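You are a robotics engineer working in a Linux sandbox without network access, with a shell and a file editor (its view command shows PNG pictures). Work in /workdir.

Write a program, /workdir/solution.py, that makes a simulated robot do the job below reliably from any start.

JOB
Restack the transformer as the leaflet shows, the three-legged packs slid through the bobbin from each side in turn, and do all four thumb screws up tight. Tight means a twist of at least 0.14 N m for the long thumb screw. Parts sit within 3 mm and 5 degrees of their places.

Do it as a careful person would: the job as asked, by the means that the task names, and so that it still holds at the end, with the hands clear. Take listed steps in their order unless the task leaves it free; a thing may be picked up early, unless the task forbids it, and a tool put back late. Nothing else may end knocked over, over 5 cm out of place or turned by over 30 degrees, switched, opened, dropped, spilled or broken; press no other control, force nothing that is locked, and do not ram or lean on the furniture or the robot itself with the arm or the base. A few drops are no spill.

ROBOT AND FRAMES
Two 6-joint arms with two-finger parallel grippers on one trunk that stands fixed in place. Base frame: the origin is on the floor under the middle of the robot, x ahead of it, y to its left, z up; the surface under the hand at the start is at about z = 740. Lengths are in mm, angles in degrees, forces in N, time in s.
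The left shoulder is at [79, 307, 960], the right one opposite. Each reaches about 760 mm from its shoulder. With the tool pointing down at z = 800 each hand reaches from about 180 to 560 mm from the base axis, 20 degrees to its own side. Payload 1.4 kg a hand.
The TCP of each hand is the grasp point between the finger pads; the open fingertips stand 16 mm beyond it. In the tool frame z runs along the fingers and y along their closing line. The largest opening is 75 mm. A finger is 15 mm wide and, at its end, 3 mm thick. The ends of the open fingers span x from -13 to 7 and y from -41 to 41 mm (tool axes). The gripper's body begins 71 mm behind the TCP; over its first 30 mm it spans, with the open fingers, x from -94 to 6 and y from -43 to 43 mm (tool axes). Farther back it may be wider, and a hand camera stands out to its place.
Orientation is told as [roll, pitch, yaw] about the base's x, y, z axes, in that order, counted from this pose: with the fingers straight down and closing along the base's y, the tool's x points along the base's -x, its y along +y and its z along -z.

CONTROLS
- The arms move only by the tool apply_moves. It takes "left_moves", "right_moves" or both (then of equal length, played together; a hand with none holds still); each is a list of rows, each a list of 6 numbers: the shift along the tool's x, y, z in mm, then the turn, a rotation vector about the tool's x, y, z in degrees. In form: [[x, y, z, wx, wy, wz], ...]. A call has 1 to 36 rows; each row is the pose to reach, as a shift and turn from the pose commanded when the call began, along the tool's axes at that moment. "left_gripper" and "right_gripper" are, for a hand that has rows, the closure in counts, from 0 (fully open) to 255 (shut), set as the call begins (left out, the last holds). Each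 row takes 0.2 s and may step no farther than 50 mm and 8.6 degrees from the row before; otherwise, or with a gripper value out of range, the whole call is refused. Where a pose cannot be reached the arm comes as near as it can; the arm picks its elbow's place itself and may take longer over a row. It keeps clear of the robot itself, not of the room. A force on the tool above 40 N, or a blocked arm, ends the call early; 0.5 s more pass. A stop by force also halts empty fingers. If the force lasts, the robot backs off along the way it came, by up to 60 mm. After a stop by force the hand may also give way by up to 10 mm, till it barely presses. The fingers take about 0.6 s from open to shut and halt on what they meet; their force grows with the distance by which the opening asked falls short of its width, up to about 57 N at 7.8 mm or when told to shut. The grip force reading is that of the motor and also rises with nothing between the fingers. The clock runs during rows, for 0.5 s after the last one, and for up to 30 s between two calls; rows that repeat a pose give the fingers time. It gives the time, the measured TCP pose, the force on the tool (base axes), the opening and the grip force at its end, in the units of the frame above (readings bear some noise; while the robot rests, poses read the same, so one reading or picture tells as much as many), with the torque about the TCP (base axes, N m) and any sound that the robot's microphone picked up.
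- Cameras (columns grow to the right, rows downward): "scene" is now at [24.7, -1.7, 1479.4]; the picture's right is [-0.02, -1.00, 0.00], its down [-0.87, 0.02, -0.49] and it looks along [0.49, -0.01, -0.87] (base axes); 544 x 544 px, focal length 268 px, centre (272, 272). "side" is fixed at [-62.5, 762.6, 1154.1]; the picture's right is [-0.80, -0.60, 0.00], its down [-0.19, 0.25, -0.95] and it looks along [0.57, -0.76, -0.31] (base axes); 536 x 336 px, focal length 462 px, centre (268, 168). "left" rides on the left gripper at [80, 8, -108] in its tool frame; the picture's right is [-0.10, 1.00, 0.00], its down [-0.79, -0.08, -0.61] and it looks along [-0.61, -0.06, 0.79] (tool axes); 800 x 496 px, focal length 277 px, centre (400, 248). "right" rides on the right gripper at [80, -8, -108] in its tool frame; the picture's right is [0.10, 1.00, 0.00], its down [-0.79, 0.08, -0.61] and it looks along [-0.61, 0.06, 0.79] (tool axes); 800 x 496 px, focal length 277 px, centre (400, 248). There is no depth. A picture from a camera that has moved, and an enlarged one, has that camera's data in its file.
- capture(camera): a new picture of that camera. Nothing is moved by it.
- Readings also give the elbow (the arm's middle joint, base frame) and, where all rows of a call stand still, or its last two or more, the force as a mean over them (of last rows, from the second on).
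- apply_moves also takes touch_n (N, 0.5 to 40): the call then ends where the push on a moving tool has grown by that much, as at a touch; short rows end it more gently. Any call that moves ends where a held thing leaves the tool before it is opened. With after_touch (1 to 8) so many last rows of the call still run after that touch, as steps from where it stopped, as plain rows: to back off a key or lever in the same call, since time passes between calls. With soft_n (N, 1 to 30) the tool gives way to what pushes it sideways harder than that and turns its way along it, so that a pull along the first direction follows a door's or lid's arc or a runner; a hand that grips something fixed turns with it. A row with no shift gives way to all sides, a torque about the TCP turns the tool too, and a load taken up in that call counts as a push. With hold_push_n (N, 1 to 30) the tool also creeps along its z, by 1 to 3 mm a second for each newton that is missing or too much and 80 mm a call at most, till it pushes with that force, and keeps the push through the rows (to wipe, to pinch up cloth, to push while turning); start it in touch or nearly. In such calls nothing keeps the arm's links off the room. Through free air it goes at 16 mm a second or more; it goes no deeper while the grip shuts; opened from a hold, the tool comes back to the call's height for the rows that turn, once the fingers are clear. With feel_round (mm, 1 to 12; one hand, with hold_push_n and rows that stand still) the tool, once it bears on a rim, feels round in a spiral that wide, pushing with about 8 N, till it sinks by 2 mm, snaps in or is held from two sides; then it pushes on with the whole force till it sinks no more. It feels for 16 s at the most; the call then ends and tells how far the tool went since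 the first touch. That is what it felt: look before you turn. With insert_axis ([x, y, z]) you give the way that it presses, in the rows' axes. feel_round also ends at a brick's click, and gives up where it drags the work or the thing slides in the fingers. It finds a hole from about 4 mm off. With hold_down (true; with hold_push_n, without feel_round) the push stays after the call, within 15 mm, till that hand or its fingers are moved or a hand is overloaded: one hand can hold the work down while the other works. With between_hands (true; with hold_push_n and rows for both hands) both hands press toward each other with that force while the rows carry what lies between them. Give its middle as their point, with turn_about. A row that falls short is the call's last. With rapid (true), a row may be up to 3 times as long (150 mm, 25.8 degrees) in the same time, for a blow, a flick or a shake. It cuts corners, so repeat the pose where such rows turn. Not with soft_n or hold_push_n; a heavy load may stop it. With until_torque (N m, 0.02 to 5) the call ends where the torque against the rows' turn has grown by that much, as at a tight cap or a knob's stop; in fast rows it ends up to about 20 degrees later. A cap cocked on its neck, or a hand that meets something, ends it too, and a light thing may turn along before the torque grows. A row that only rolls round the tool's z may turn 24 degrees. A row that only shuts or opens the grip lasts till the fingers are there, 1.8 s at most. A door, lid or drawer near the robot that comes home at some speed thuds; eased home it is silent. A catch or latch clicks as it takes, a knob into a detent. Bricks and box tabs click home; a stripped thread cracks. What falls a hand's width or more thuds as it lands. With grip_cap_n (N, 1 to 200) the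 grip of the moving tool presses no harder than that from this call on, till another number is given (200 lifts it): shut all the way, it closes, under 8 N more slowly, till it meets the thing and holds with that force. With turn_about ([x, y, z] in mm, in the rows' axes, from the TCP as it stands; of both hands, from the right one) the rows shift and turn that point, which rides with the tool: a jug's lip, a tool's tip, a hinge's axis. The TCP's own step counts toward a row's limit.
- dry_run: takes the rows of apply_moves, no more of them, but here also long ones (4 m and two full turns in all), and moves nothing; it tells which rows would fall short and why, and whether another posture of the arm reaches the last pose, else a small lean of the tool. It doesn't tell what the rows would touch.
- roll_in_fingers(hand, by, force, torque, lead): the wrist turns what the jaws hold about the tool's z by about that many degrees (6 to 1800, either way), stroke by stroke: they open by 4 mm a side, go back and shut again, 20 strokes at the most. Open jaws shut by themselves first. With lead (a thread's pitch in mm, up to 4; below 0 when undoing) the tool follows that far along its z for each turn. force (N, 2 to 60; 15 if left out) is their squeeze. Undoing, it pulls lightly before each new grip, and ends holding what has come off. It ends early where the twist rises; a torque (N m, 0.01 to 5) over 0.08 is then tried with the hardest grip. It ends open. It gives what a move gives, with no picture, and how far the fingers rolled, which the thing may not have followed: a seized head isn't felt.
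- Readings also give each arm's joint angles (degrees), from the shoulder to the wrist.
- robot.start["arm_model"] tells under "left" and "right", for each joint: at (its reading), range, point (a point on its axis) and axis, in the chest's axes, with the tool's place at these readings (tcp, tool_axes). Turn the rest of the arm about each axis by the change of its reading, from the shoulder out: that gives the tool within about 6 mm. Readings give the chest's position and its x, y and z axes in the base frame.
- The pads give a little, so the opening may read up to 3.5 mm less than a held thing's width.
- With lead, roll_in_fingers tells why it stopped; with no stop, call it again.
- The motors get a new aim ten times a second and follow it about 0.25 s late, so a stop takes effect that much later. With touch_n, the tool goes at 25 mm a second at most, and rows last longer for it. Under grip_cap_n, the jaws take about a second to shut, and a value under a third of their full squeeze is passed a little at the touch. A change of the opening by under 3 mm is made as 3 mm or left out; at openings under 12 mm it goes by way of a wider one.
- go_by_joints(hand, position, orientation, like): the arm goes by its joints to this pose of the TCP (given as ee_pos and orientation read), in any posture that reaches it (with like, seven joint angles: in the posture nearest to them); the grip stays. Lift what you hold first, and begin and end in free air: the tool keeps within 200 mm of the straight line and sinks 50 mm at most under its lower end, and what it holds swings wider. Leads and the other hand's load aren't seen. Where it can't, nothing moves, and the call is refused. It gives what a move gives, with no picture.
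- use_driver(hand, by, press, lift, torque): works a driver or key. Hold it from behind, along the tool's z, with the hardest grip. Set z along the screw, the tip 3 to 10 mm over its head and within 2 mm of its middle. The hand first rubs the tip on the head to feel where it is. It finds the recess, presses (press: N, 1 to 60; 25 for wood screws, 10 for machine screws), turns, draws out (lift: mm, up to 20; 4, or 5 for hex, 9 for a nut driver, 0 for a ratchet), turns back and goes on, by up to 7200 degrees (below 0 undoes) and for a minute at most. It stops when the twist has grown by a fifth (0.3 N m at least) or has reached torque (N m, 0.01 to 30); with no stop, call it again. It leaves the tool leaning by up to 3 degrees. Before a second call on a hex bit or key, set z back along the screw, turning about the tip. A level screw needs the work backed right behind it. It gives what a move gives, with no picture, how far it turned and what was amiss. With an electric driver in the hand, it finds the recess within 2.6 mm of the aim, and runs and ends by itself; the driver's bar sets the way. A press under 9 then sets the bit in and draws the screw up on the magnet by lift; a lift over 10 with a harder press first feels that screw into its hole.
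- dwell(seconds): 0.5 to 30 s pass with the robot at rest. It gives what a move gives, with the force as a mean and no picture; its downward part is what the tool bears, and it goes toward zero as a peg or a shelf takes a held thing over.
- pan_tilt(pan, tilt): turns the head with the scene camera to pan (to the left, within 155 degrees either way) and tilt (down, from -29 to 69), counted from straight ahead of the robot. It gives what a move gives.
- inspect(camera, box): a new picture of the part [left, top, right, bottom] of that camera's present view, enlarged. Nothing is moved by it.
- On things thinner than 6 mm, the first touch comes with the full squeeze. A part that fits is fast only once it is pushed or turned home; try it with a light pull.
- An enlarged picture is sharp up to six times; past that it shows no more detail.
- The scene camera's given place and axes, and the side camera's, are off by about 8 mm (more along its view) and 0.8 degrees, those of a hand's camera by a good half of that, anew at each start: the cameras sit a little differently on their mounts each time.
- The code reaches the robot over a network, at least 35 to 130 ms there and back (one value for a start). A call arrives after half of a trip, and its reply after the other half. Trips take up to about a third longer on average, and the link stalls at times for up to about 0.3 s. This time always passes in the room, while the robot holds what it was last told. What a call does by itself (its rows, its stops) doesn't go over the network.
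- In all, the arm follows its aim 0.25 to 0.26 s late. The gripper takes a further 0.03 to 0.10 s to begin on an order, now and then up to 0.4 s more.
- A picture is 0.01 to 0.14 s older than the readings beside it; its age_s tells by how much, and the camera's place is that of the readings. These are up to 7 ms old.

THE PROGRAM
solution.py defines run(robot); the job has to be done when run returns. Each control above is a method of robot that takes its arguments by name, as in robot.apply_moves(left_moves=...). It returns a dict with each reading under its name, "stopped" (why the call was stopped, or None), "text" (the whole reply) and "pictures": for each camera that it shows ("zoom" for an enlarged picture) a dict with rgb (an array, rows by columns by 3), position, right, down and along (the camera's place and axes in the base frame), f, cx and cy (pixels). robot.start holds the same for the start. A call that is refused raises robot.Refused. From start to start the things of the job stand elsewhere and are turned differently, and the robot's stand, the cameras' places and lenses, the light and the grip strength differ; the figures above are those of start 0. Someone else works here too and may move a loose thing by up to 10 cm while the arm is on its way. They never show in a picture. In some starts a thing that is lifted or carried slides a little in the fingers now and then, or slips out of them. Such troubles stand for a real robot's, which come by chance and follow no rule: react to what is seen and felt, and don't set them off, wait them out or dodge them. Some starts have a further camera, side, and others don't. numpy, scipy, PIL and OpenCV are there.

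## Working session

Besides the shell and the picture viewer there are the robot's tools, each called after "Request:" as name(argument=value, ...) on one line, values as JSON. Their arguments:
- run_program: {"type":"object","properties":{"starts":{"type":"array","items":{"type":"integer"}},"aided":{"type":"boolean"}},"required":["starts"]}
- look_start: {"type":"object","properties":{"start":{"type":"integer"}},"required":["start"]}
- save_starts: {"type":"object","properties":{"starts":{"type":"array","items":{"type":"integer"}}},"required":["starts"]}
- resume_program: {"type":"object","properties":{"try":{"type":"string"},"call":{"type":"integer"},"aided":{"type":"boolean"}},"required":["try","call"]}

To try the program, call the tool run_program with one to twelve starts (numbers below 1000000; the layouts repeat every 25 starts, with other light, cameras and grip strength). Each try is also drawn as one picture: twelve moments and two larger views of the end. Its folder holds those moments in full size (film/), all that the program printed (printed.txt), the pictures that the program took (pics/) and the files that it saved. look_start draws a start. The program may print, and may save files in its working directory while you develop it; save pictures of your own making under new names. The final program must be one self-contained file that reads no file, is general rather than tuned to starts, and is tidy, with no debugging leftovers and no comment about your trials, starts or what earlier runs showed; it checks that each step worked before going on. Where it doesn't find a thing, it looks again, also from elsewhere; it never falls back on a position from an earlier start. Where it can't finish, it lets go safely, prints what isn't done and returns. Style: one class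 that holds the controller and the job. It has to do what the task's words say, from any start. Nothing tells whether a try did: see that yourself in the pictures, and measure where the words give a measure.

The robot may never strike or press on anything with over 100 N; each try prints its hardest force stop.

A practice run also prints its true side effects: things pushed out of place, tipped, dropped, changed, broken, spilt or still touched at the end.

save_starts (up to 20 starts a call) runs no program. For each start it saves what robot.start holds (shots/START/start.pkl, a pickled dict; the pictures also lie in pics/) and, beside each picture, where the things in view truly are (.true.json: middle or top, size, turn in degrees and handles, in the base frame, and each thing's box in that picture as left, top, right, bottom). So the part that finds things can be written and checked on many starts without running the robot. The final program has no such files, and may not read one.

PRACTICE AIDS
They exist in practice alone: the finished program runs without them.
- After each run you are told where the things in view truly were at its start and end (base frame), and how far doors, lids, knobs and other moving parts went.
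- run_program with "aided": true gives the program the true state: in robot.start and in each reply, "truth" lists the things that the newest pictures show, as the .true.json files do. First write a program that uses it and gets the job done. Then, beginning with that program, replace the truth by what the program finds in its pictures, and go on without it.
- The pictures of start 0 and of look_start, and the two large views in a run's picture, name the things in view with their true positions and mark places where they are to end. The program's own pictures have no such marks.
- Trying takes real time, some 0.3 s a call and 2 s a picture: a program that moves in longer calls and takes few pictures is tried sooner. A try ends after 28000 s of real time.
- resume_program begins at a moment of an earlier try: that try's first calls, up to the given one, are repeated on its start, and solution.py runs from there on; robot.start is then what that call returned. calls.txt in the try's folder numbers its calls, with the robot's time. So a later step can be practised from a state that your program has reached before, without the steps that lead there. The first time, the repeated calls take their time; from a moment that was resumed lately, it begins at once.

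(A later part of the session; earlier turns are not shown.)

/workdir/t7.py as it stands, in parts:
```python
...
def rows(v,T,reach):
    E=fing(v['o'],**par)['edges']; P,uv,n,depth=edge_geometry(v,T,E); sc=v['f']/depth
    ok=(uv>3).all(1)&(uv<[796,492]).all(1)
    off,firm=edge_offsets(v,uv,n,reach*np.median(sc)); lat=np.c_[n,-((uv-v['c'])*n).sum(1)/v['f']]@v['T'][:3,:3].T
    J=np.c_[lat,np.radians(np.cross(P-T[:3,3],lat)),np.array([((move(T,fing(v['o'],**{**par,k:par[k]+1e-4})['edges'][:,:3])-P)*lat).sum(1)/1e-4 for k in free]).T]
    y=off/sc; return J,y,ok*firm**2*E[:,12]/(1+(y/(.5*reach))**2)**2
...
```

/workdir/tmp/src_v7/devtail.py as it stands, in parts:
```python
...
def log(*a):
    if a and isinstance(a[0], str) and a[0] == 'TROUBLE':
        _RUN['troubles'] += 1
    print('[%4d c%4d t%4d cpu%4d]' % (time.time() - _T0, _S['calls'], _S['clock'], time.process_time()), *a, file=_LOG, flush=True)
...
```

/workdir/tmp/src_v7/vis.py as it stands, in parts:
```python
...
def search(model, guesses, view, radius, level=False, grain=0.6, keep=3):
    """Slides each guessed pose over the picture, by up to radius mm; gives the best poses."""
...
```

```bash
cd /workdir && cat > t63.py <<'EOF'
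import re,sys,numpy as np
for run in sys.argv[1:]:
    cur=None;rows=[]
    def flush():
        if cur and rows:
            a=np.array(rows); g=a[a[:,0]<20]; o=a[a[:,0]>=20]
            f=lambda m:'%s..%s'%(m[:,1:4].min(0).round().astype(int),m[:,1:4].max(0).round().astype(int)) if len(m) else ''
            print(run[4:],cur,len(g),'shut',f(g),'open',f(o))
    for l in open(f'/workdir/runs/{run}/log.txt'):
        if 'COURSE' in l:
            flush(); rows=[]; cur=re.sub(r'\s+',' ',l.split('COURSE')[1].strip()); cur=l[7:11]+' '+cur
        m=re.search(r'circle .* o ([\d.]+) .* miss \[([^\]]*)\]',l)
        if m: rows.append([float(m[1])]+[float(x) for x in m[2].split()])
    flush()
EOF
python t63.py 035_start7 035_start0 035_start9 035_start3| cut -c1-150
```

```text
start7  776 left -33 40.0 -100.0 [ 27.5 -22. ] 16 shut [-1  0  1]..[0 2 5] open [ 0 -4 -2]..[5 0 7]
start7  832 left -15 80.0 -115.0 [-27.5 -22. ] 20 shut [-1 -1 -2]..[0 1 2] open [-2 -3 -2]..[1 1 1]
start7  898 left -24 55.0 -100.0 [27.5 22. ] 20 shut [ 0  0 -6]..[0 2 0] open [-2 -1 -4]..[2 2 1]
start7  960 left -15 85.0 -110.0 [-27.5 22. ] 37 shut [-1 -1 -2]..[1 1 1] open [-1 -1 -2]..[2 1 0]
start7 1035 left -33 45.0 -95.0 [ 27.5 -22. ] 5 shut [-2  0  1]..[-1  1  1] open [-3 -3 -2]..[1 0 3]
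start7 1063 left -24 55.0 -100.0 [27.5 22. ] 3 shut [-1  0  3]..[-1  1  4] open [-2 -1 -3]..[1 1 3]
start7 1090 left -15 80.0 -115.0 [-27.5 -22. ] 2 shut [1 0 2]..[1 0 2] open [-1 -1 -2]..[1 0 1]
start7 1115 left -15 85.0 -110.0 [-27.5 22. ] 3 shut [0 0 1]..[1 1 1] open [-1 -1 -2]..[2 1 1]
start7 1140 left -33 45.0 -100.0 [ 27.5 -22. ] 3 shut [-1  1  4]..[2 1 5] open [-3 -2 -4]..[1 1 3]
start0  631 left -33 35.0 -90.0 [27.5 22. ] 23 shut [-1 -1 -2]..[1 1 2] open [-1 -2 -3]..[2 0 1]
start0  698 left -24 35.0 -105.0 [-27.5 -22. ] 40 shut [-1 -1 -1]..[1 1 2] open [ 0 -2 -2]..[2 0 2]
start0  784 left -15 55.0 -115.0 [-27.5 22. ] 46 shut [-2 -1  1]..[0 1 3] open [-1 -1 -1]..[2 1 3]
start0  873 left -42 25.0 -90.0 [ 27.5 -22. ] 26 shut [-1 -2 -2]..[1 1 1] open [-1 -3 -2]..[3 1 3]
start0  943 left -42 25.0 -90.0 [ 27.5 -22. ] 2 shut [1 0 2]..[1 0 2] open [-2 -3 -2]..[2 1 2]
start0  967 left -33 35.0 -90.0 [27.5 22. ] 4 shut [ 0 -1  0]..[1 0 1] open [-1 -2 -2]..[1 0 1]
start0  991 right -24 105.0 -35.0 [-27.5 -22. ] 3 shut [0 1 2]..[0 1 2] open [ 0 -1 -1]..[3 2 1]
start0 1019 left -15 60.0 -120.0 [-27.5 22. ] 2 shut [ 0 -1  2]..[0 0 2] open [-2 -1 -4]..[2 1 1]
start9  656 left -15 80.0 -115.0 [ 27.5 -22. ] 16 shut [ 0 -1 -1]..[1 0 0] open [-1 -1 -1]..[1 0 0]
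start9  710 left -15 75.0 -120.0 [-27.5 -22. ] 59 shut [-1 -2 -2]..[1 0 0] open [-1 -1 -2]..[0 0 0]
start9  815 left -15 85.0 -110.0 [27.5 22. ] 16 shut [-1 -2 -2]..[1 0 0] open [-1 -1 -1]..[1 1 0]
start9  871 left -15 85.0 -110.0 [-27.5 22. ] 20 shut [ 0 -1 -1]..[1 1 0] open [-1 -1 -2]..[1 2 0]
start9  927 left -15 75.0 -120.0 [-27.5 -22. ] 11 shut [-1 -1 -2]..[ 1  0 -1] open [-1 -1 -1]..[ 1  1 -1]
start9  960 left -15 85.0 -110.0 [27.5 22. ] 3 shut [ 0 -1  0]..[0 0 0] open [-1 -1 -1]..[1 1 0]
start9  986 left -15 85.0 -110.0 [-27.5 22. ] 2 shut [1 0 0]..[1 0 1] open [-1 -1 -2]..[1 1 0]
start9 1010 left -15 80.0 -115.0 [ 27.5 -22. ] 2 shut [ 1 -1  0]..[1 0 0] open [ 0 -1 -2]..[1 1 0]
start9 1034 left -15 80.0 -115.0 [-27.5 -22. ] 2 shut [1 0 0]..[1 0 0] open [ 0  0 -2]..[1 1 1]
start3  600 left -15 60.0 -120.0 [-27.5 22. ] 33 shut [-2 -2 -2]..[1 0 1] open [ 0 -1 -2]..[2 1 0]
start3  675 left -24 35.0 -105.0 [-27.5 -22. ] 39 shut [-1  0 -2]..[0 2 6] open [-1 -2 -2]..[2 1 6]
start3  761 left -42 30.0 -90.0 [ 27.5 -22. ] 27 shut [-2 -1 -5]..[1 2 0] open [-2 -3 -4]..[1 2 2]
start3  829 left -33 35.0 -90.0 [27.5 22. ] 21 shut [ 0 -1 -4]..[3 2 0] open [-2 -1 -4]..[1 1 1]
start3  892 left -33 35.0 -90.0 [27.5 22. ] 2 shut [-1  1  0]..[-1  1  1] open [-1 -2 -3]..[1 1 0]
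start3  916 left -42 30.0 -90.0 [ 27.5 -22. ] 2 shut [0 1 2]..[1 1 2] open [-2 -1 -6]..[2 1 1]
start3  939 left -15 65.0 -120.0 [-27.5 22. ] 3 shut [ 0 -1  1]..[ 0 -1  1] open [-2 -2 -4]..[1 1 2]
start3  966 left -24 40.0 -105.0 [-27.5 -22. ] 3 shut [-1  0  0]..[-1  0  0] open [-2 -2 -4]..[ 0  2 -1]
```

```bash
cd /workdir && cat > exp/rel.py <<'EOF'
import numpy as np, cv2
from scipy.spatial.transform import Rotation as Rot
MODE = 'plain'
def run(robot):
    def look(tag):
        r = robot.inspect(camera='left', box=[200, 100, 600, 348])
        r2 = robot.inspect(camera='scene', box=[227, 215, 317, 305])
        print(tag, sorted(set('%s %d %d %d y%d t%d' % (t['name'][:4], *(np.array(t['centre']) - [410, 30, 774]), t.get('yaw') or 0, t.get('tilt') or 0)
              for t in r['truth'] + r2['truth'] if t['centre'][2] > 799 and abs(t['centre'][1] - 0) < 28 and t['centre'][0] < 460)))
    def go(d, n=1, **k):
        R = Rot.from_euler('xyz', S['r']['right_orientation'], degrees=True).as_matrix() @ np.diag([-1., 1, -1])
        S['r'] = r = robot.apply_moves(right_moves=[[*map(float, R.T @ np.array(d) * (i + 1) / n), 0, 0, 0] for i in range(n)], **k)
        print('  ', d, r['right_ee_pos'], r['right_wrist_force'], r['right_opening'], r['stopped'])
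    S = {'r': robot.dwell(seconds=0.5)}
    print(S['r']['right_ee_pos'], S['r']['right_orientation'], S['r']['right_wrist_force'])
    look('before')
    if MODE == 'plain':
        go((0, 0, 0), 1, right_gripper=146); look('open')
        go((0, 0, 0), 2); look('later')
        go((0, 0, 25), 3); look('up')
EOF
cp exp/rel.py solution.py
```

```text
(no output)
```

Request:
resume_program(try="035_start12", call=411, aided=true)

```text
start 12: the program ran to its end; ended at 634 s after 12 calls; force stops 0; side effects: none; picture: runs/036_start12/film.png
truly, at the start (base frame, mm): wound bobbin middle [282.0, 132.0, 779.0], turned -5.0 degrees; straight core pack middle [315.0, 285.0, 763.0], turned -90.0 degrees; three-legged core pack middle [315.0, -135.0, 763.0], turned -90.0 degrees; straight core pack middle [315.0, -225.0, 763.0], turned -90.0 degrees; three-legged core pack middle [315.0, 195.0, 763.0], turned 90.0 degrees; straight core pack middle [420.0, 285.0, 763.0], turned -90.0 degrees; three-legged core pack middle [420.0, -135.0, 763.0], turned -90.0 degrees; straight core pack middle [420.0, -225.0, 763.0], turned -90.0 degrees; three-legged core pack middle [420.0, 195.0, 763.0], turned 90.0 degrees; clamp bracket middle [540.0, -345.0, 759.0], turned -72.0 degrees; clamp bracket middle [368.0, 322.0, 759.0], turned -89.0 degrees; long thumb screw middle [327.0, -194.0, 758.0], turned -150.0 degrees; long thumb screw middle [480.0, -278.0, 758.0], turned 58.0 degrees; long thumb screw middle [549.0, -288.0, 755.0], turned 16.0 degrees; long thumb screw middle [590.0, 2.0, 746.0], turned -24.0 degrees; transformer parts board middle [400.0, 30.0, 766.0], turned -90.0 degrees
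truly, at the end (base frame, mm): wound bobbin middle [410.0, 30.0, 791.0], turned 90.0 degrees; straight core pack middle [410.0, 52.0, 794.0], turned 90.0 degrees; three-legged core pack middle [410.0, 24.0, 794.0], turned -90.0 degrees; straight core pack middle [410.0, 8.0, 802.0], turned 91.0 degrees; three-legged core pack middle [410.0, 36.0, 802.0], turned 90.0 degrees; straight core pack middle [410.0, 52.0, 778.0], turned -90.0 degrees; three-legged core pack middle [410.0, 25.0, 778.0], turned -90.0 degrees; straight core pack middle [410.0, 8.0, 786.0], turned -90.0 degrees; three-legged core pack middle [410.0, 36.0, 786.0], turned 90.0 degrees; clamp bracket middle [410.0, 6.0, 813.0], turned -90.0 degrees; clamp bracket middle [409.0, 54.0, 813.0], turned 90.0 degrees; long thumb screw middle [327.0, -191.0, 758.0], turned -157.0 degrees; long thumb screw middle [437.0, 8.0, 806.0], turned -126.0 degrees; long thumb screw middle [549.0, -288.0, 755.0], turned 21.0 degrees; long thumb screw middle [590.0, 2.0, 746.0], turned -24.0 degrees; transformer foot middle [410.0, 30.0, 763.0], turned -90.0 degrees
[427.3, 0.7, 863.0] [-6.2, -70.6, 67.6] [0.7, 0.3, 1.3]
before ['clam -2 -24 39 y-90 t0', 'long 26 -22 53 y-135 t1', 'stra -2 -22 28 y90 t0']
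   (0, 0, 0) [427.4, 0.6, 863.1] [1.0, 0.2, 0.4] 32.3 None
open ['clam 0 -24 39 y-90 t0', 'long 27 -22 32 y-126 t0', 'stra 0 -22 28 y91 t0']
   (0, 0, 0) [427.3, 0.5, 863.0] [0.0, 0.6, 0.6] 32.3 None
later ['clam 0 -24 39 y-90 t0', 'long 27 -22 32 y-126 t0', 'stra 0 -22 28 y91 t0']
   (0, 0, 25) [429.1, 0.4, 888.0] [-0.5, -0.4, -1.6] 32.3 None
up ['clam 0 -24 39 y-90 t0', 'long 27 -22 32 y-126 t0', 'stra 0 -22 28 y91 t0']
```

```bash
cd /workdir; ls runs/036_start12 runs/036_start12/film runs/035_start12 | head -50; tail -3 runs/036_start12/calls.txt
```

```text
runs/035_start12:
calls.txt
film
film.png
log.txt
pics
printed.txt
solution.py
state_0045_p1.pkl
state_0074_p2.pkl
state_0093_p3.pkl
state_0121_p4.pkl
state_0142_p5.pkl
state_0170_p6.pkl
state_0192_p7.pkl
state_0221_p8.pkl
state_0250_p9.pkl
state_0279_p10.pkl
state_0290_p11.pkl
state_0330_p12.pkl
state_0350_p13.pkl
state_0378_p14.pkl
state_0415_p15.pkl
state_0452_p16.pkl
state_0513_p17.pkl
state_0544_p18.pkl
state_0617_p19.pkl
state_0683_p20.pkl
state_0757_p21.pkl
state_0816_p22.pkl
state_0843_p23.pkl
state_0868_p24.pkl
state_0892_p25.pkl
state_0921_p26.pkl
views.pkl

runs/036_start12:
calls.txt
film
film.png
pics
printed.txt
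solution.py

runs/036_start12/film:
00_0s.png
01_35s.png
02_69s.png
03_90s.png
04_117s.png
421 633.6 s apply_moves
422 633.8 s inspect
423 634.0 s inspect
```

```bash
cd /workdir && ls && wc -l src/*.py && cat build.sh && cat exp/full.py
```

```text
__pycache__
build.sh
dev.py
exp
lg.sh
lr.sh
mont.py
off.py
pics
runs
shots
solution.py
src
start0
sub.py
t1.py
t10.py
t11.py
t12.py
t13.py
t14.py
t15.py
t16.py
t17.py
t18.py
t19.py
t2.py
t20.py
t21.py
t22.py
t23.py
t24.py
t25.py
t26.py
t27.py
t28.py
t29.py
t3.py
t30.py
t31.py
t32.py
t33.py
t34.py
t35.py
t36.py
t37.py
t38.py
t39.py
t4.py
t40.py
t41.py
t42.py
t43.py
t44.py
t45.py
t46.py
t47.py
t48.py
t49.py
t5.py
t50.py
t51.py
t52.py
t53.py
t54.py
t55.py
t6.py
t60.py
t61.py
t62.py
t63.py
t7.py
t8.py
t9.py
tl.py
tmp
tr.py
tr.sh
   106 src/devtail.py
   537 src/job.py
   511 src/job2.py
   346 src/job3.py
   144 src/kin.py
   295 src/parts.py
   410 src/vis.py
  2349 total
#!/bin/bash
# usage: build.sh main_file [state.pkl]
cd /workdir
cat src/kin.py src/vis.py src/parts.py src/job.py $(ls src/job2.py src/job3.py 2>/dev/null) src/devtail.py $1 > solution.py
if [ -n "$2" ]; then echo "RESUME = '$(realpath $2)'" >> solution.py; else echo "RESUME = None" >> solution.py; fi
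python3 -m py_compile solution.py && python3 -m pyflakes solution.py 2>/dev/null
true
def main(job):
    job.do_job()
    log('END', job.progress())
BUDGET, TROUBLES = 5700, 8
```

```bash
cd /workdir && cat src/kin.py src/vis.py
```

```text
from contextlib import suppress
from functools import lru_cache

import numpy as np
import cv2
from scipy.spatial import ConvexHull
from scipy.spatial.transform import Rotation as Rot

DOWN = np.diag([-1.0, 1.0, -1.0])
SIDE, OTHER = {"left": 1.0, "right": -1.0}, {"left": "right", "right": "left"}
TABLE_HEIGHT = 740.0
LIMITS = np.array([[-140, 140], [-88, 118], [14, 175], [-88, 88], [2, 178], [-118, 118]], float)
HAND_BALLS = np.array([(0, 0, 0, 12), (-20, 0, -40, 47), (-44, 0, -80, 59), (-44, 0, -125, 36), (-44, 0, -166, 32), (80, 0, -108, 10)], float)


def turn(axis, degrees):
    """Rotation matrix about "x", "y", "z" or a vector."""
    v = np.eye(3)["xyz".index(axis)] if isinstance(axis, str) else unit(axis)
    return cv2.Rodrigues(v * np.radians(degrees))[0]


def unit(v):
    v = np.asarray(v, float)
    return v / np.linalg.norm(v)


def bearing(v):
    return np.degrees(np.arctan2(v[1], v[0]))


def pose(R=None, p=(0, 0, 0)):
    T = np.eye(4)
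    if R is not None:
        T[:3, :3] = R
    T[:3, 3] = p
    return T


def inv(T):
    return pose(T[:3, :3].T, -T[:3, :3].T @ T[:3, 3])


def rotvec(R):
    return Rot.from_matrix(R[..., :3, :3]).as_rotvec(degrees=True)


def from_rotvec(w):
    return cv2.Rodrigues(np.radians(np.asarray(w, float)))[0]


def joint_turns(axis, degrees):
    c, s = np.cos(np.radians(degrees)), np.sin(np.radians(degrees))
    i, j = (axis + 1) % 3, (axis + 2) % 3
    R = np.zeros(np.shape(degrees) + (3, 3))
    R[..., axis, axis], R[..., i, i], R[..., j, j], R[..., j, i], R[..., i, j] = 1, c, c, s, -s
    return R


def forward(hand, q, links=False):
    """Tool poses for joint angles (both arms counted as the right one is), or the joints' places."""
    q = np.moveaxis(np.asarray(q, float), -1, 0)
    R = joint_turns(2, q[0])
    shoulder = np.array([60.0, 300.0 * SIDE[hand], 960.0]) + R @ [20, 0, 0]
    elbow = shoulder + R @ joint_turns(1, q[1]) @ [0, 0, 264]
    forearm = elbow + R @ joint_turns(1, q[1] + q[2] - 90) @ [245, 0, 60]
    R = R @ joint_turns(1, q[1] + q[2] + q[3] - 180)
    wrist = forearm + R @ [0, 0, -74]
    if links:
        return np.array([shoulder, elbow, forearm, wrist])
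    R = R @ joint_turns(0, 90 - q[4]) @ joint_turns(2, -q[5]) @ DOWN
    T = np.zeros(R.shape[:-2] + (4, 4))
    T[..., :3, :3], T[..., :3, 3], T[..., 3, 3] = R, wrist + R @ [44, 0, 166.3], 1
    return T


def inverse(hand, T):
    """Joint angles for tool poses; beyond reach the elbow angle falls under its limit."""
    R = T[..., :3, :3]
    w = T[..., :3, 3] - R @ [44, 0, 166.3] - [60, 300 * SIDE[hand], 960]
    q0 = np.degrees(np.arctan2(w[..., 1], w[..., 0]))
    M = joint_turns(2, -q0) @ R @ DOWN
    side = np.arcsin(np.clip(M[..., 1, 2], -1, 1))
    pitch = np.arctan2(M[..., 0, 2], M[..., 2, 2])
    roll = np.arctan2(-M[..., 1, 0], M[..., 1, 1])
    r, z = np.hypot(w[..., 0], w[..., 1]) + 74 * np.sin(pitch) - 20, w[..., 2] + 74 * np.cos(pitch)
    fore = np.hypot(245, 60)
    c = (r * r + z * z - 264 ** 2 - fore ** 2) / (2 * 264 * fore)
    bend = np.arccos(np.clip(c, -1, 1))
    q1 = np.degrees(np.arctan2(r, z) - np.arctan2(fore * np.sin(bend), 264 + fore * np.cos(bend)))
    q2 = np.degrees(bend + np.arctan2(60, 245)) - 100 * np.maximum(c - 1, 0)
    return np.stack([q0, q1, q2, np.degrees(pitch) + 180 - q1 - q2, 90 + np.degrees(side), np.degrees(roll)], -1)


def trunk_gap(q):
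    """How far the hand, as a few balls, is from the robot's trunk and from the arm's own base."""
    T = forward("right", q)
    x, y, z = np.moveaxis(T[..., None, :3, 3] + HAND_BALLS[:, :3] @ np.swapaxes(T[..., :3, :3], -1, -2), -1, 0)
    trunk = np.hypot(np.maximum(x - 171, 0), np.maximum(z - 857, 0))
    base = np.hypot(np.maximum(np.hypot(x - 60, y + 300) - 72, 0), np.maximum(z - 1100, 0))
    return (np.minimum(trunk, base) - HAND_BALLS[:, 3]).min(-1)


def reserve(q):
    """Degrees left to the nearest joint limit; a nearly straight elbow, or a hand near the trunk, counts as near."""
    limits = np.minimum(q - LIMITS[:, 0], LIMITS[:, 1] - q).min(-1)
    return np.minimum(limits, np.minimum((q[..., 2] - 24) / 2, trunk_gap(q) / 5))


def strain(q):
    return 4 * np.exp(-reserve(q) / 8)


def read_pose(reply, hand):
    R = Rot.from_euler("xyz", reply[hand + "_orientation"], degrees=True).as_matrix() @ DOWN
    return pose(R, reply[hand + "_ee_pos"])


def closure(hand, opening):
    return {hand + "_gripper": int(round(np.clip(255 * (1 - opening / 75), 0, 255)))}


def tool(yaw, pitch=0.0, roll=0.0, p=(0, 0, 0)):
    """A tool pose; a pitch under zero leans the wrist toward the hand camera's side."""
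    return pose(turn("z", yaw) @ turn("y", pitch) @ turn("x", roll) @ DOWN, p)


def shifted(T, d):
    T = np.array(T)
    T[..., :3, 3] += d
    return T


def lifted(T, dz):
    return shifted(T, [0, 0, dz])


def between(A, B, share):
    return pose(from_rotvec(share * rotvec(B[:3, :3] @ A[:3, :3].T)) @ A[:3, :3], A[:3, 3] + share * (B[:3, 3] - A[:3, 3]))


ERROR_SPREAD = np.r_[12, 12, 3, 0.1, 0.1, 0.7, np.tile(np.r_[0.8, 1.2, 1.2, 2.5, 2.5, 2.5, 4, 4, 6, 0.6, 0.6, 0.6, 0.6, 0.6, 0.6, 0.6], 2)]
JOINT_PLAY = np.array([0.1, 0.05, 0.05, 0.1, 0.12, 0.25])
BACKLASH, LAG = 0.17, np.array([0.25, 0.27, 0.15, 0.44, 0.55, 0.53])
SLACK_LIMIT = np.array([0.5, 0.8, 1.4, 1.4, 1.2, 1.2])


# ---------------------------------------------------------------- shapes
FACES = 16


def move(T, points):
    return np.asarray(points, float) @ T[:3, :3].T + T[:3, 3]


def rect(x0, x1, y0, y1):
    return [(x0, y0), (x1, y0), (x1, y1), (x0, y1)]


def circle(x, y, r, n=12):
    a = np.arange(n) * 2 * np.pi / n
    return np.c_[x + r * np.cos(a), y + r * np.sin(a)]


def solid(points, grow=-0.2):
    """Convex body round the points, as its corners and a fixed number of planes."""
    planes = np.unique(np.round(ConvexHull(points).equations, 5), axis=0)
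    planes[:, 3] -= grow
    return np.asarray(points, float), np.resize(planes, (FACES, 4))


def block(outline, z0, z1, grow=-0.2):
    return solid([(x, y, z) for x, y in outline for z in (z0, z1)], grow)


def moved_solids(T, solids):
    return [(move(T, corners), planes @ inv(T)) for corners, planes in solids]


def line(a, b, n1, n2, weight=1.0, gap=2.0):
    """Samples along an edge: point, direction, the two faces' normals, weight (under zero if it shows only as an outline)."""
    a, b = np.array(a, float), np.array(b, float)
    n = max(int(np.linalg.norm(b - a) / gap), 1)
    points = a + (b - a) * ((np.arange(n) + 0.5) / n)[:, None]
    return np.c_[points, np.tile(np.r_[unit(b - a), n1, n2, weight], (n, 1))]


def prism(outline, z0, z1, top=1.0, bottom=0.5, upright=0.5, gap=2.0):
    """Edge samples of an upright prism; a clockwise outline makes a hole."""
    P = np.array(outline, float)
    normals = [np.r_[unit([b[1] - a[1], a[0] - b[0]]), 0] for a, b in zip(P, np.roll(P, -1, 0))]
    rows = []
    for i, (a, b) in enumerate(zip(P, np.roll(P, -1, 0))):
        rows += [line([*a, z1], [*b, z1], normals[i], (0, 0, 1), top, gap),
                 line([*a, z0], [*b, z0], normals[i], (0, 0, -1), bottom, gap),
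                 line([*a, z0], [*a, z1], normals[i], normals[i - 1], upright, gap)]
    rows = np.vstack(rows)
    return rows[rows[:, 12] != 0]


def ring(x, y, z, r, up=1.0, weight=1.0, n=12):
    """Edge samples of a bore's mouth in a level face."""
    P = circle(0, 0, 1, n)
    face = np.tile([0, 0, up], (n, 1))
    return np.c_[P * r + [x, y], np.full(n, z), -P[:, 1], P[:, 0], np.zeros(n), face, face, np.full(n, weight)]


def moved_edges(T, E):
    R = T[:3, :3].T
    return np.c_[move(T, E[:, :3]), E[:, 3:6] @ R, E[:, 6:9] @ R, E[:, 9:12] @ R, E[:, 12]]


def rim(z, r, slants, weight, n):
    """Edge samples round the z axis, between two faces that slant by these degrees from facing outward to facing up."""
    E = ring(0, 0, z, r, 1, weight, n)
    for k, a in zip((6, 9), np.radians(slants)):
        E[:, k:k + 3] = np.c_[E[:, :2] / r * np.cos(a), np.full(n, np.sin(a))]
    return E


def shape(edges, solids, rounds=(), **traits):
    """A model: edges and upright cones (base, both radii, height, weight) to be seen, solids and points that take up room."""
    points = np.vstack([corners for corners, _ in solids] + [E[:, :3] for E in edges])
    points = points[np.unique(np.round(points / 2.5), axis=0, return_index=True)[1]]
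    return {"edges": np.vstack(edges), "solids": list(solids), "rounds": list(rounds), "points": points, **traits}


def bulk(items):
    """Models at their poses, merged for clearance tests."""
    solids = [s for model, T in items for s in moved_solids(T, model["solids"])]
    return {"points": np.vstack([move(T, model["points"]) for model, T in items]), "planes": np.array([s[1] for s in solids]),
            "low": np.array([s[0].min(0) for s in solids]), "high": np.array([s[0].max(0) for s in solids])}


def gap(points, body, far):
    """A lower bound of the distance from the points to the body's solids, far at the most."""
    near = ((points[:, None] > body["low"] - far) & (points[:, None] < body["high"] + far)).all(2)
    if not near.any():
        return far
    points, planes = points[near.any(1)], body["planes"][near.any(0)].reshape(-1, 4)
    return min(far, float((points @ planes[:, :3].T + planes[:, 3]).reshape(len(points), -1, FACES).max(2).min()))


def clearance(body, T, world, far=15.0):
    points = move(inv(T), world["points"])
    points = points[((points > body["low"].min(0) - far) & (points < body["high"].max(0) + far)).all(1)]
    return min(gap(points, body, far), gap(move(T, body["points"]), world, far))


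def in_line(solids, eye, centre, radius):
    """The solids that may stand between the eye and a ball."""
    kept = []
    for item in solids:
        middle = item[0].mean(0)
        share = np.clip((middle - eye) @ (centre - eye) / ((centre - eye) @ (centre - eye)), 0, 1)
        if np.linalg.norm(eye + share * (centre - eye) - middle) < np.linalg.norm(item[0] - middle, axis=1).max() + radius * share:
            kept.append(item)
    return kept


def hidden(points, eye, solids):
    """Which points lie behind one of the solids, seen from the eye."""
    if not len(solids) or not len(points):
        return np.zeros(len(points), bool)
    planes = np.concatenate([s[1] for s in solids])
    a = (points @ planes[:, :3].T + planes[:, 3]).reshape(len(points), -1, FACES)
    b = (planes[:, :3] @ eye + planes[:, 3]).reshape(1, -1, FACES) - a
    t = -a / np.where(np.abs(b) < 1e-9, 1e-9, b)
    enter = np.where(b < 0, t, 0).max(2)
    leave = np.where(b >= 0, t, 1).min(2)
    return (enter < leave).any(1)


def seen_edges(model, T, view):
    """The model's edge samples that the view should show, in the model's frame."""
    eye = move(inv(T), view["T"][:3, 3])
    E = [model["edges"]]
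    for base, r0, r1, height, weight in model["rounds"]:
        sight = eye - base
        tangent = (r0 + (r1 - r0) * sight[2] / height) / max(np.hypot(sight[0], sight[1]), 1)
        for sign in (1, -1) if abs(tangent) < 0.95 else ():
            out = turn("z", bearing(sight) + sign * np.degrees(np.arccos(tangent)))[:, 0]
            E.append(line(base + r0 * out, base + r1 * out + [0, 0, height], unit(sight), out, weight, min(1.2, height / 6)))
    E = np.vstack(E)
    ray = eye - E[:, :3]
    ray /= np.linalg.norm(ray, axis=1)[:, None]
    facing = np.c_[(ray * E[:, 6:9]).sum(1), (ray * E[:, 9:12]).sum(1)]
    E = E[(facing.max(1) > 0.08) & ((E[:, 12] > 0) | (facing.min(1) < 0))]
    E[:, 12] = np.abs(E[:, 12])
    uv, depth = project(view, move(T, E[:, :3]))
    h, w = view["rgb"].shape[:2]
    E = E[(depth > 20) & (uv[:, 0] > 3) & (uv[:, 0] < w - 4) & (uv[:, 1] > 3) & (uv[:, 1] < h - 4)]
    E = E[~hidden(E[:, :3], eye, model["solids"])]
    return E[~hidden(move(T, E[:, :3]), view["T"][:3, 3], view["cover"])]


# ---------------------------------------------------------------- pictures
def camera_pose(picture):
    U, _, V = np.linalg.svd(np.array([picture["right"], picture["down"], picture["along"]], float).T)
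    return pose(U @ V, picture["position"])


def make_view(picture, T, cover=()):
    """A picture with its camera's pose and the solids that stand in its way."""
    rgb = np.ascontiguousarray(picture["rgb"][:, :, :3])
    return {"rgb": rgb, "f": picture["f"], "c": np.array([picture["cx"], picture["cy"]]) - 0.5, "T": T, "cover": list(cover),
            "cast": np.median(tints(rgb[::8, ::8]).reshape(-1, 3), axis=0), "cache": {}}


def tints(rgb):
    """Redness, blueness and brightness, as logarithms."""
    L = np.log(rgb.astype(np.float32) + 2)
    return np.stack([L[..., 0] - L[..., 1], L[..., 2] - L[..., 1], L[..., 1]], -1)


def crop(view, centre, radius, cover=()):
    """The part of the view round a ball, with more solids that may stand in its way."""
    uv, depth = project(view, centre)
    half, size = radius * view["f"] / max(depth, 40), view["rgb"].shape[1::-1]
    low = np.clip(uv - half, 0, np.subtract(size, 16)).astype(int)
    high = np.clip(uv + half, low + 16, size).astype(int)
    part = dict(view, rgb=view["rgb"][low[1]:high[1], low[0]:high[0]], c=view["c"] - low, cache={})
    part["cover"] = in_line(view["cover"] + list(cover), view["T"][:3, 3], centre, radius)
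    return part


def project(view, points):
    P = move(inv(view["T"]), points)
    return view["c"] + view["f"] * P[..., :2] / np.maximum(P[..., 2:], 1e-3), P[..., 2]


def ray_of(view, uv):
    uv = np.asarray(uv, float)
    return np.concatenate([(uv - view["c"]) / view["f"], np.ones_like(uv[..., :1])], -1) @ view["T"][:3, :3].T


def on_level(view, uv, z):
    ray, eye = ray_of(view, uv), view["T"][:3, 3]
    return eye + ray * (z - eye[2]) / ray[..., 2:]


def slopes(image, blur):
    """Colour gradients, relative to the brightness round about."""
    image = cv2.GaussianBlur(image.astype(np.float32), (0, 0), blur)
    level = cv2.GaussianBlur(image.mean(2), (0, 0), 4 * blur)[:, :, None] + 25
    return [cv2.Sobel(image, cv2.CV_32F, dx, 1 - dx) * (blur / 8) / level for dx in (1, 0)]


def sample(image, uv):
    uv = uv.astype(np.float32)
    return cv2.remap(image, uv[..., 0], uv[..., 1], cv2.INTER_LINEAR, borderMode=cv2.BORDER_REPLICATE)


def strength(g):
    return g / (g + 0.04)


def edge_geometry(view, T, E):
    P = move(T, E[:, :3])
    uv, depth = project(view, P)
    along = project(view, P + 0.1 * E[:, 3:6] @ T[:3, :3].T)[0] - uv
    along /= np.linalg.norm(along, axis=1)[:, None] + 1e-9
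    return P, uv, np.c_[-along[:, 1], along[:, 0]], depth


def edge_offsets(view, uv, normal, reach):
    """For each sample, how far along its normal the picture's edge lies (px), and how strong it is."""
    if "slopes" not in view["cache"]:
        view["cache"]["slopes"] = slopes(view["rgb"], 1.0)
    gx, gy = view["cache"]["slopes"]
    steps = np.arange(-int(reach) - 2, int(reach) + 3)
    at = uv[:, None] + steps[None, :, None] * normal[:, None]
    along = (normal[:, ::-1] * [1, -1])[:, None]
    across = sum(sample(gx, at + k * along) * normal[:, 0, None, None] + sample(gy, at + k * along) * normal[:, 1, None, None]
                 for k in (-1.5, 0, 1.5)) / 3
    g = np.linalg.norm(across, axis=2)
    peak = (g[:, 1:-1] >= g[:, :-2]) & (g[:, 1:-1] > g[:, 2:])
    merit = peak * strength(g[:, 1:-1]) * np.exp(-0.5 * (steps[1:-1] / (0.7 * reach + 0.5)) ** 2)
    k, i = merit.argmax(1) + 1, np.arange(len(uv))
    a, b, c = g[i, k - 1], g[i, k], g[i, k + 1]
    offset = steps[k] + np.clip(0.5 * (a - c) / np.minimum(a - 2 * b + c, -1e-6), -0.5, 0.5)
    return offset, np.where(peak.any(1), np.clip((b - 0.006) / (b + 0.02), 0, 1), 0)


def twist(T, T0):
    """Shift (mm) and turn (degrees) from T0 to T, in the outer axes."""
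    return np.r_[T[:3, 3] - T0[:3, 3], rotvec(T[:3, :3] @ T0[:3, :3].T)]


def twisted(T, d):
    return pose(from_rotvec(d[3:]) @ T[:3, :3], T[:3, 3] + d[:3])


def refine(model, T, views, spread, prior=None, reaches=(1.6, 1.0, 0.6, 0.4, 0.3)):
    """Fits the model's pose to the pictures' edges; spread is the prior's 6 deviations or its information matrix.
    The faces may all seem a little farther out or in, so that a small part's size says less about its distance."""
    prior = T if prior is None else prior
    spread = np.asarray(spread, float)
    known = np.diag(np.r_[np.zeros(6), model.get("swell", 1e-3) ** -2])
    known[:6, :6] = spread if spread.ndim == 2 else np.diag(1 / spread ** 2)
    info, match, count = known, 0.0, 0
    for step, reach in enumerate(reaches):
        if step in (0, 2):
            visible = [seen_edges(model, T, view) for view in views]
        rows = []
        for view, E in zip(views, visible):
            if not len(E):
                continue
            P, uv, normal, depth = edge_geometry(view, T, E)
            scale = view["f"] / depth
            span = max(reach * np.median(scale), 1.5)
            offset, firm = edge_offsets(view, uv, normal, span)
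            lateral = np.c_[normal, -((uv - view["c"]) * normal).sum(1) / view["f"]] @ view["T"][:3, :3].T
            swell = np.clip((lateral @ T[:3, :3] * (E[:, 6:9] + E[:, 9:12])).sum(1), -1, 1)
            J = np.c_[lateral, np.radians(np.cross(P - T[:3, 3], lateral)), swell]
            rows.append(np.c_[J, offset / scale, firm, E[:, 12], np.maximum(0.4 * reach, 0.6 / scale)])
        if not rows:
            break
        rows = np.vstack(rows)
        J, (miss, firm, weight, soft), d = rows[:, :7], rows[:, 7:].T, np.zeros(7)
        for _ in range(4):
            near = 1 / (1 + ((miss - J @ d) / soft) ** 2) ** 2
            w = near * firm * weight / (2.5 * soft) ** 2
            info = known + J.T @ (J * w[:, None])
            d = np.linalg.solve(info, J.T @ (w * miss) - known[:, :6] @ twist(T, prior))
        T = twisted(T, d[:6])
        match, count = float((np.sqrt(near) * firm * weight).sum() / weight.sum()), len(rows)
    return {"T": T, "match": match, "count": count, "info": info[:6, :6]}


def evidence(fit):
    """How many more of a fit's samples lie on edges than would by chance."""
    return (fit["match"] - 0.25) * fit["count"]


def trusted(fit):
    """Whether a fit of the work is more than chance; the more samples it has, the smaller a share of them need match."""
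    return fit["match"] > 0.25 + 0.17 * min(1.0, np.sqrt(200 / max(fit["count"], 1)))


def polish(model, fit, views, spread, prior):
    """Tries the fit's neighbours too, since a highlight or a shadow beside an edge can hold it."""
    axes = views[0]["T"][:3, :3].T * [[1.3], [1.3], [3.0]]
    for shift in np.vstack([axes, -axes]):
        fit = max(fit, refine(model, shifted(fit["T"], shift), views, spread, prior, (1.0, 0.6, 0.4, 0.3)), key=evidence)
    return fit


def coarse_maps(view, scale):
    """The picture shrunk, as edge strengths in eight directions."""
    key = ("coarse", scale)
    if key not in view["cache"]:
        small = cv2.resize(view["rgb"], None, fx=scale, fy=scale, interpolation=cv2.INTER_AREA)
        gx, gy = slopes(small, 0.7)
        maps = []
        for a in np.arange(8) * np.pi / 8:
            across = np.linalg.norm(gx * np.float32(np.cos(a)) + gy * np.float32(np.sin(a)), axis=2)
            along = np.linalg.norm(gy * np.float32(np.cos(a)) - gx * np.float32(np.sin(a)), axis=2)
            maps.append(cv2.GaussianBlur(strength(np.maximum(across - 0.8 * along, 0)), (0, 0), 0.7))
        view["cache"][key] = maps
    return view["cache"][key]


def shifted_sum(maps, which, uv, weight, radius):
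    """Weighted sum of map values at the points, for every shift within the radius."""
    h, w = maps[0].shape
    total = np.zeros((2 * radius + 1, 2 * radius + 1), np.float32)
    for k, (u, v), gain in zip(which, np.round(uv).astype(int).tolist(), weight.tolist()):
        u0, u1, v0, v1 = max(u - radius, 0), min(u + radius + 1, w), max(v - radius, 0), min(v + radius + 1, h)
        if u1 > u0 and v1 > v0:
            total[v0 - v + radius:v1 - v + radius, u0 - u + radius:u1 - u + radius] += gain * maps[k][v0:v1, u0:u1]
    return total


def outline_mask(view, solids, scale=1.0):
    h, w = view["rgb"].shape[:2]
    mask = np.zeros((int(round(h * scale)), int(round(w * scale))), np.uint8)
    for corners, _ in solids:
        uv, depth = project(view, corners)
        if depth.min() > 5:
            cv2.fillConvexPoly(mask, cv2.convexHull(np.round(((uv + 0.5) * scale - 0.5) * 8).astype(np.int32)), 1, shift=3)
    return mask


def scale_for(view, point, grain):
    """The shrinking that leaves about grain mm a pixel at the point, and the pixels a mm that remain."""
    per_mm = view["f"] / max(project(view, point)[1], 40)
    scale = float(min(1.0, 2 ** (np.round(2 * np.log2(1 / (grain * per_mm))) / 2)))
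    return scale, per_mm * scale


def colour_map(view, colour, scale):
    """How much each pixel looks like the colour, from 0 to 1, compared with the wood."""
    if (colour, scale) not in view["cache"]:
        small = cv2.GaussianBlur(cv2.resize(view["rgb"], None, fx=scale, fy=scale, interpolation=cv2.INTER_AREA), (0, 0), 0.8)
        red, blue, light = np.moveaxis(tints(small) - view["cast"], -1, 0)
        plain = np.clip((0.17 - red + blue) / 0.1, 0, 1)
        grey, dark = (blue - red - 0.08) / 0.16, (-light - 0.45) / 0.45
        maps = {"blue": (blue - red - 0.5) / 0.25, "brass": (-blue - 0.12) / 0.15 * np.clip((0.28 - red) / 0.1, 0, 1),
                "coil": (red - blue - 0.35) / 0.2, "steel": np.maximum(grey, dark * plain) * (blue - red < 0.75)}
        view["cache"][colour, scale] = np.clip(maps[colour], 0, 1).astype(np.float32)
    return view["cache"][colour, scale]


def colour_shares(model, T, view, scale, radius):
    """How much of the model's colour there is inside its outline and round that, for every shift within the radius."""
    corners = move(T, model["painted"])
    free = 1 - outline_mask(view, [item for item in view["cover"] if item[0][:, 2].max() > corners[..., 2].mean()], scale)
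    inside = outline_mask(view, [(c, None) for c in corners], scale)
    border = cv2.dilate(inside, np.ones((9, 9), np.uint8)) - cv2.dilate(inside, np.ones((3, 3), np.uint8))
    shares = []
    for mask in (inside, border):
        uv = np.argwhere(mask * free)[:, ::-1]
        uv = uv[::len(uv) // 60 + 1]
        shares.append(shifted_sum([colour_map(view, model["colour"], scale)], [0] * len(uv), uv, np.full(len(uv), 1 / (len(uv) + 3)), radius))
    return shares


def search(model, guesses, view, radius, level=False, grain=0.6, keep=3):
    """Slides each guessed pose over the picture, by up to radius mm; gives the best poses."""
    scale, per_mm = scale_for(view, guesses[0][:3, 3], grain)
    maps, r = coarse_maps(view, scale), int(radius * per_mm) + 1
    grid = np.arange(-r, r + 1) / r
    cost = 0.04 * (grid[:, None] ** 2 + grid[None, :] ** 2)
    found = []
    for T in guesses:
        E = seen_edges(model, T, view)
        if len(E) < 12:
            continue
        E = E[::len(E) // 200 + 1]
        _, uv, normal, _ = edge_geometry(view, T, E)
        which = np.round(np.arctan2(normal[:, 1], normal[:, 0]) * 8 / np.pi).astype(int) % 8
        score = shifted_sum(maps, which, (uv + 0.5) * scale - 0.5, E[:, 12] / (E[:, 12].sum() + 10), r) - cost
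        if level and "colour" in model:
            inside, border = colour_shares(model, T, view, scale, r)
            score = score + 0.3 * (inside - 0.6 * border)
        for _ in range(2):
            v, u = np.unravel_index(score.argmax(), score.shape)
            centre, depth = project(view, T[:3, 3])
            at = centre + np.array([u - r, v - r]) / scale
            p = on_level(view, at, T[2, 3]) if level else view["T"][:3, 3] + ray_of(view, at) * depth
            found.append((float(score[v, u]), pose(T[:3, :3], p)))
            score[max(v - 3, 0):v + 4, max(u - 3, 0):u + 4] = -1
    return [T for _, T in sorted(found, key=lambda item: -item[0])[:keep]]


def blobs(view, colour, size, point, known=()):
    """Pixels where patches of the colour, about size mm across, are densest, the densest first."""
    scale, per_mm = scale_for(view, point, 1.5)
    image = colour_map(view, colour, scale) * (1 - outline_mask(view, view["cover"] + list(known), scale))
    sigma = 0.3 * size * per_mm
    image = cv2.GaussianBlur(image, (0, 0), sigma) - 0.7 * cv2.GaussianBlur(image, (0, 0), 2.5 * sigma)
    peaks = np.argwhere((image >= cv2.dilate(image, np.ones((int(2 * sigma) | 1,) * 2, np.uint8))) & (image > 0.08))
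    peaks = peaks[np.argsort(-image[tuple(peaks.T)])]
    return (peaks[:, ::-1] + 0.5) / scale - 0.5
```

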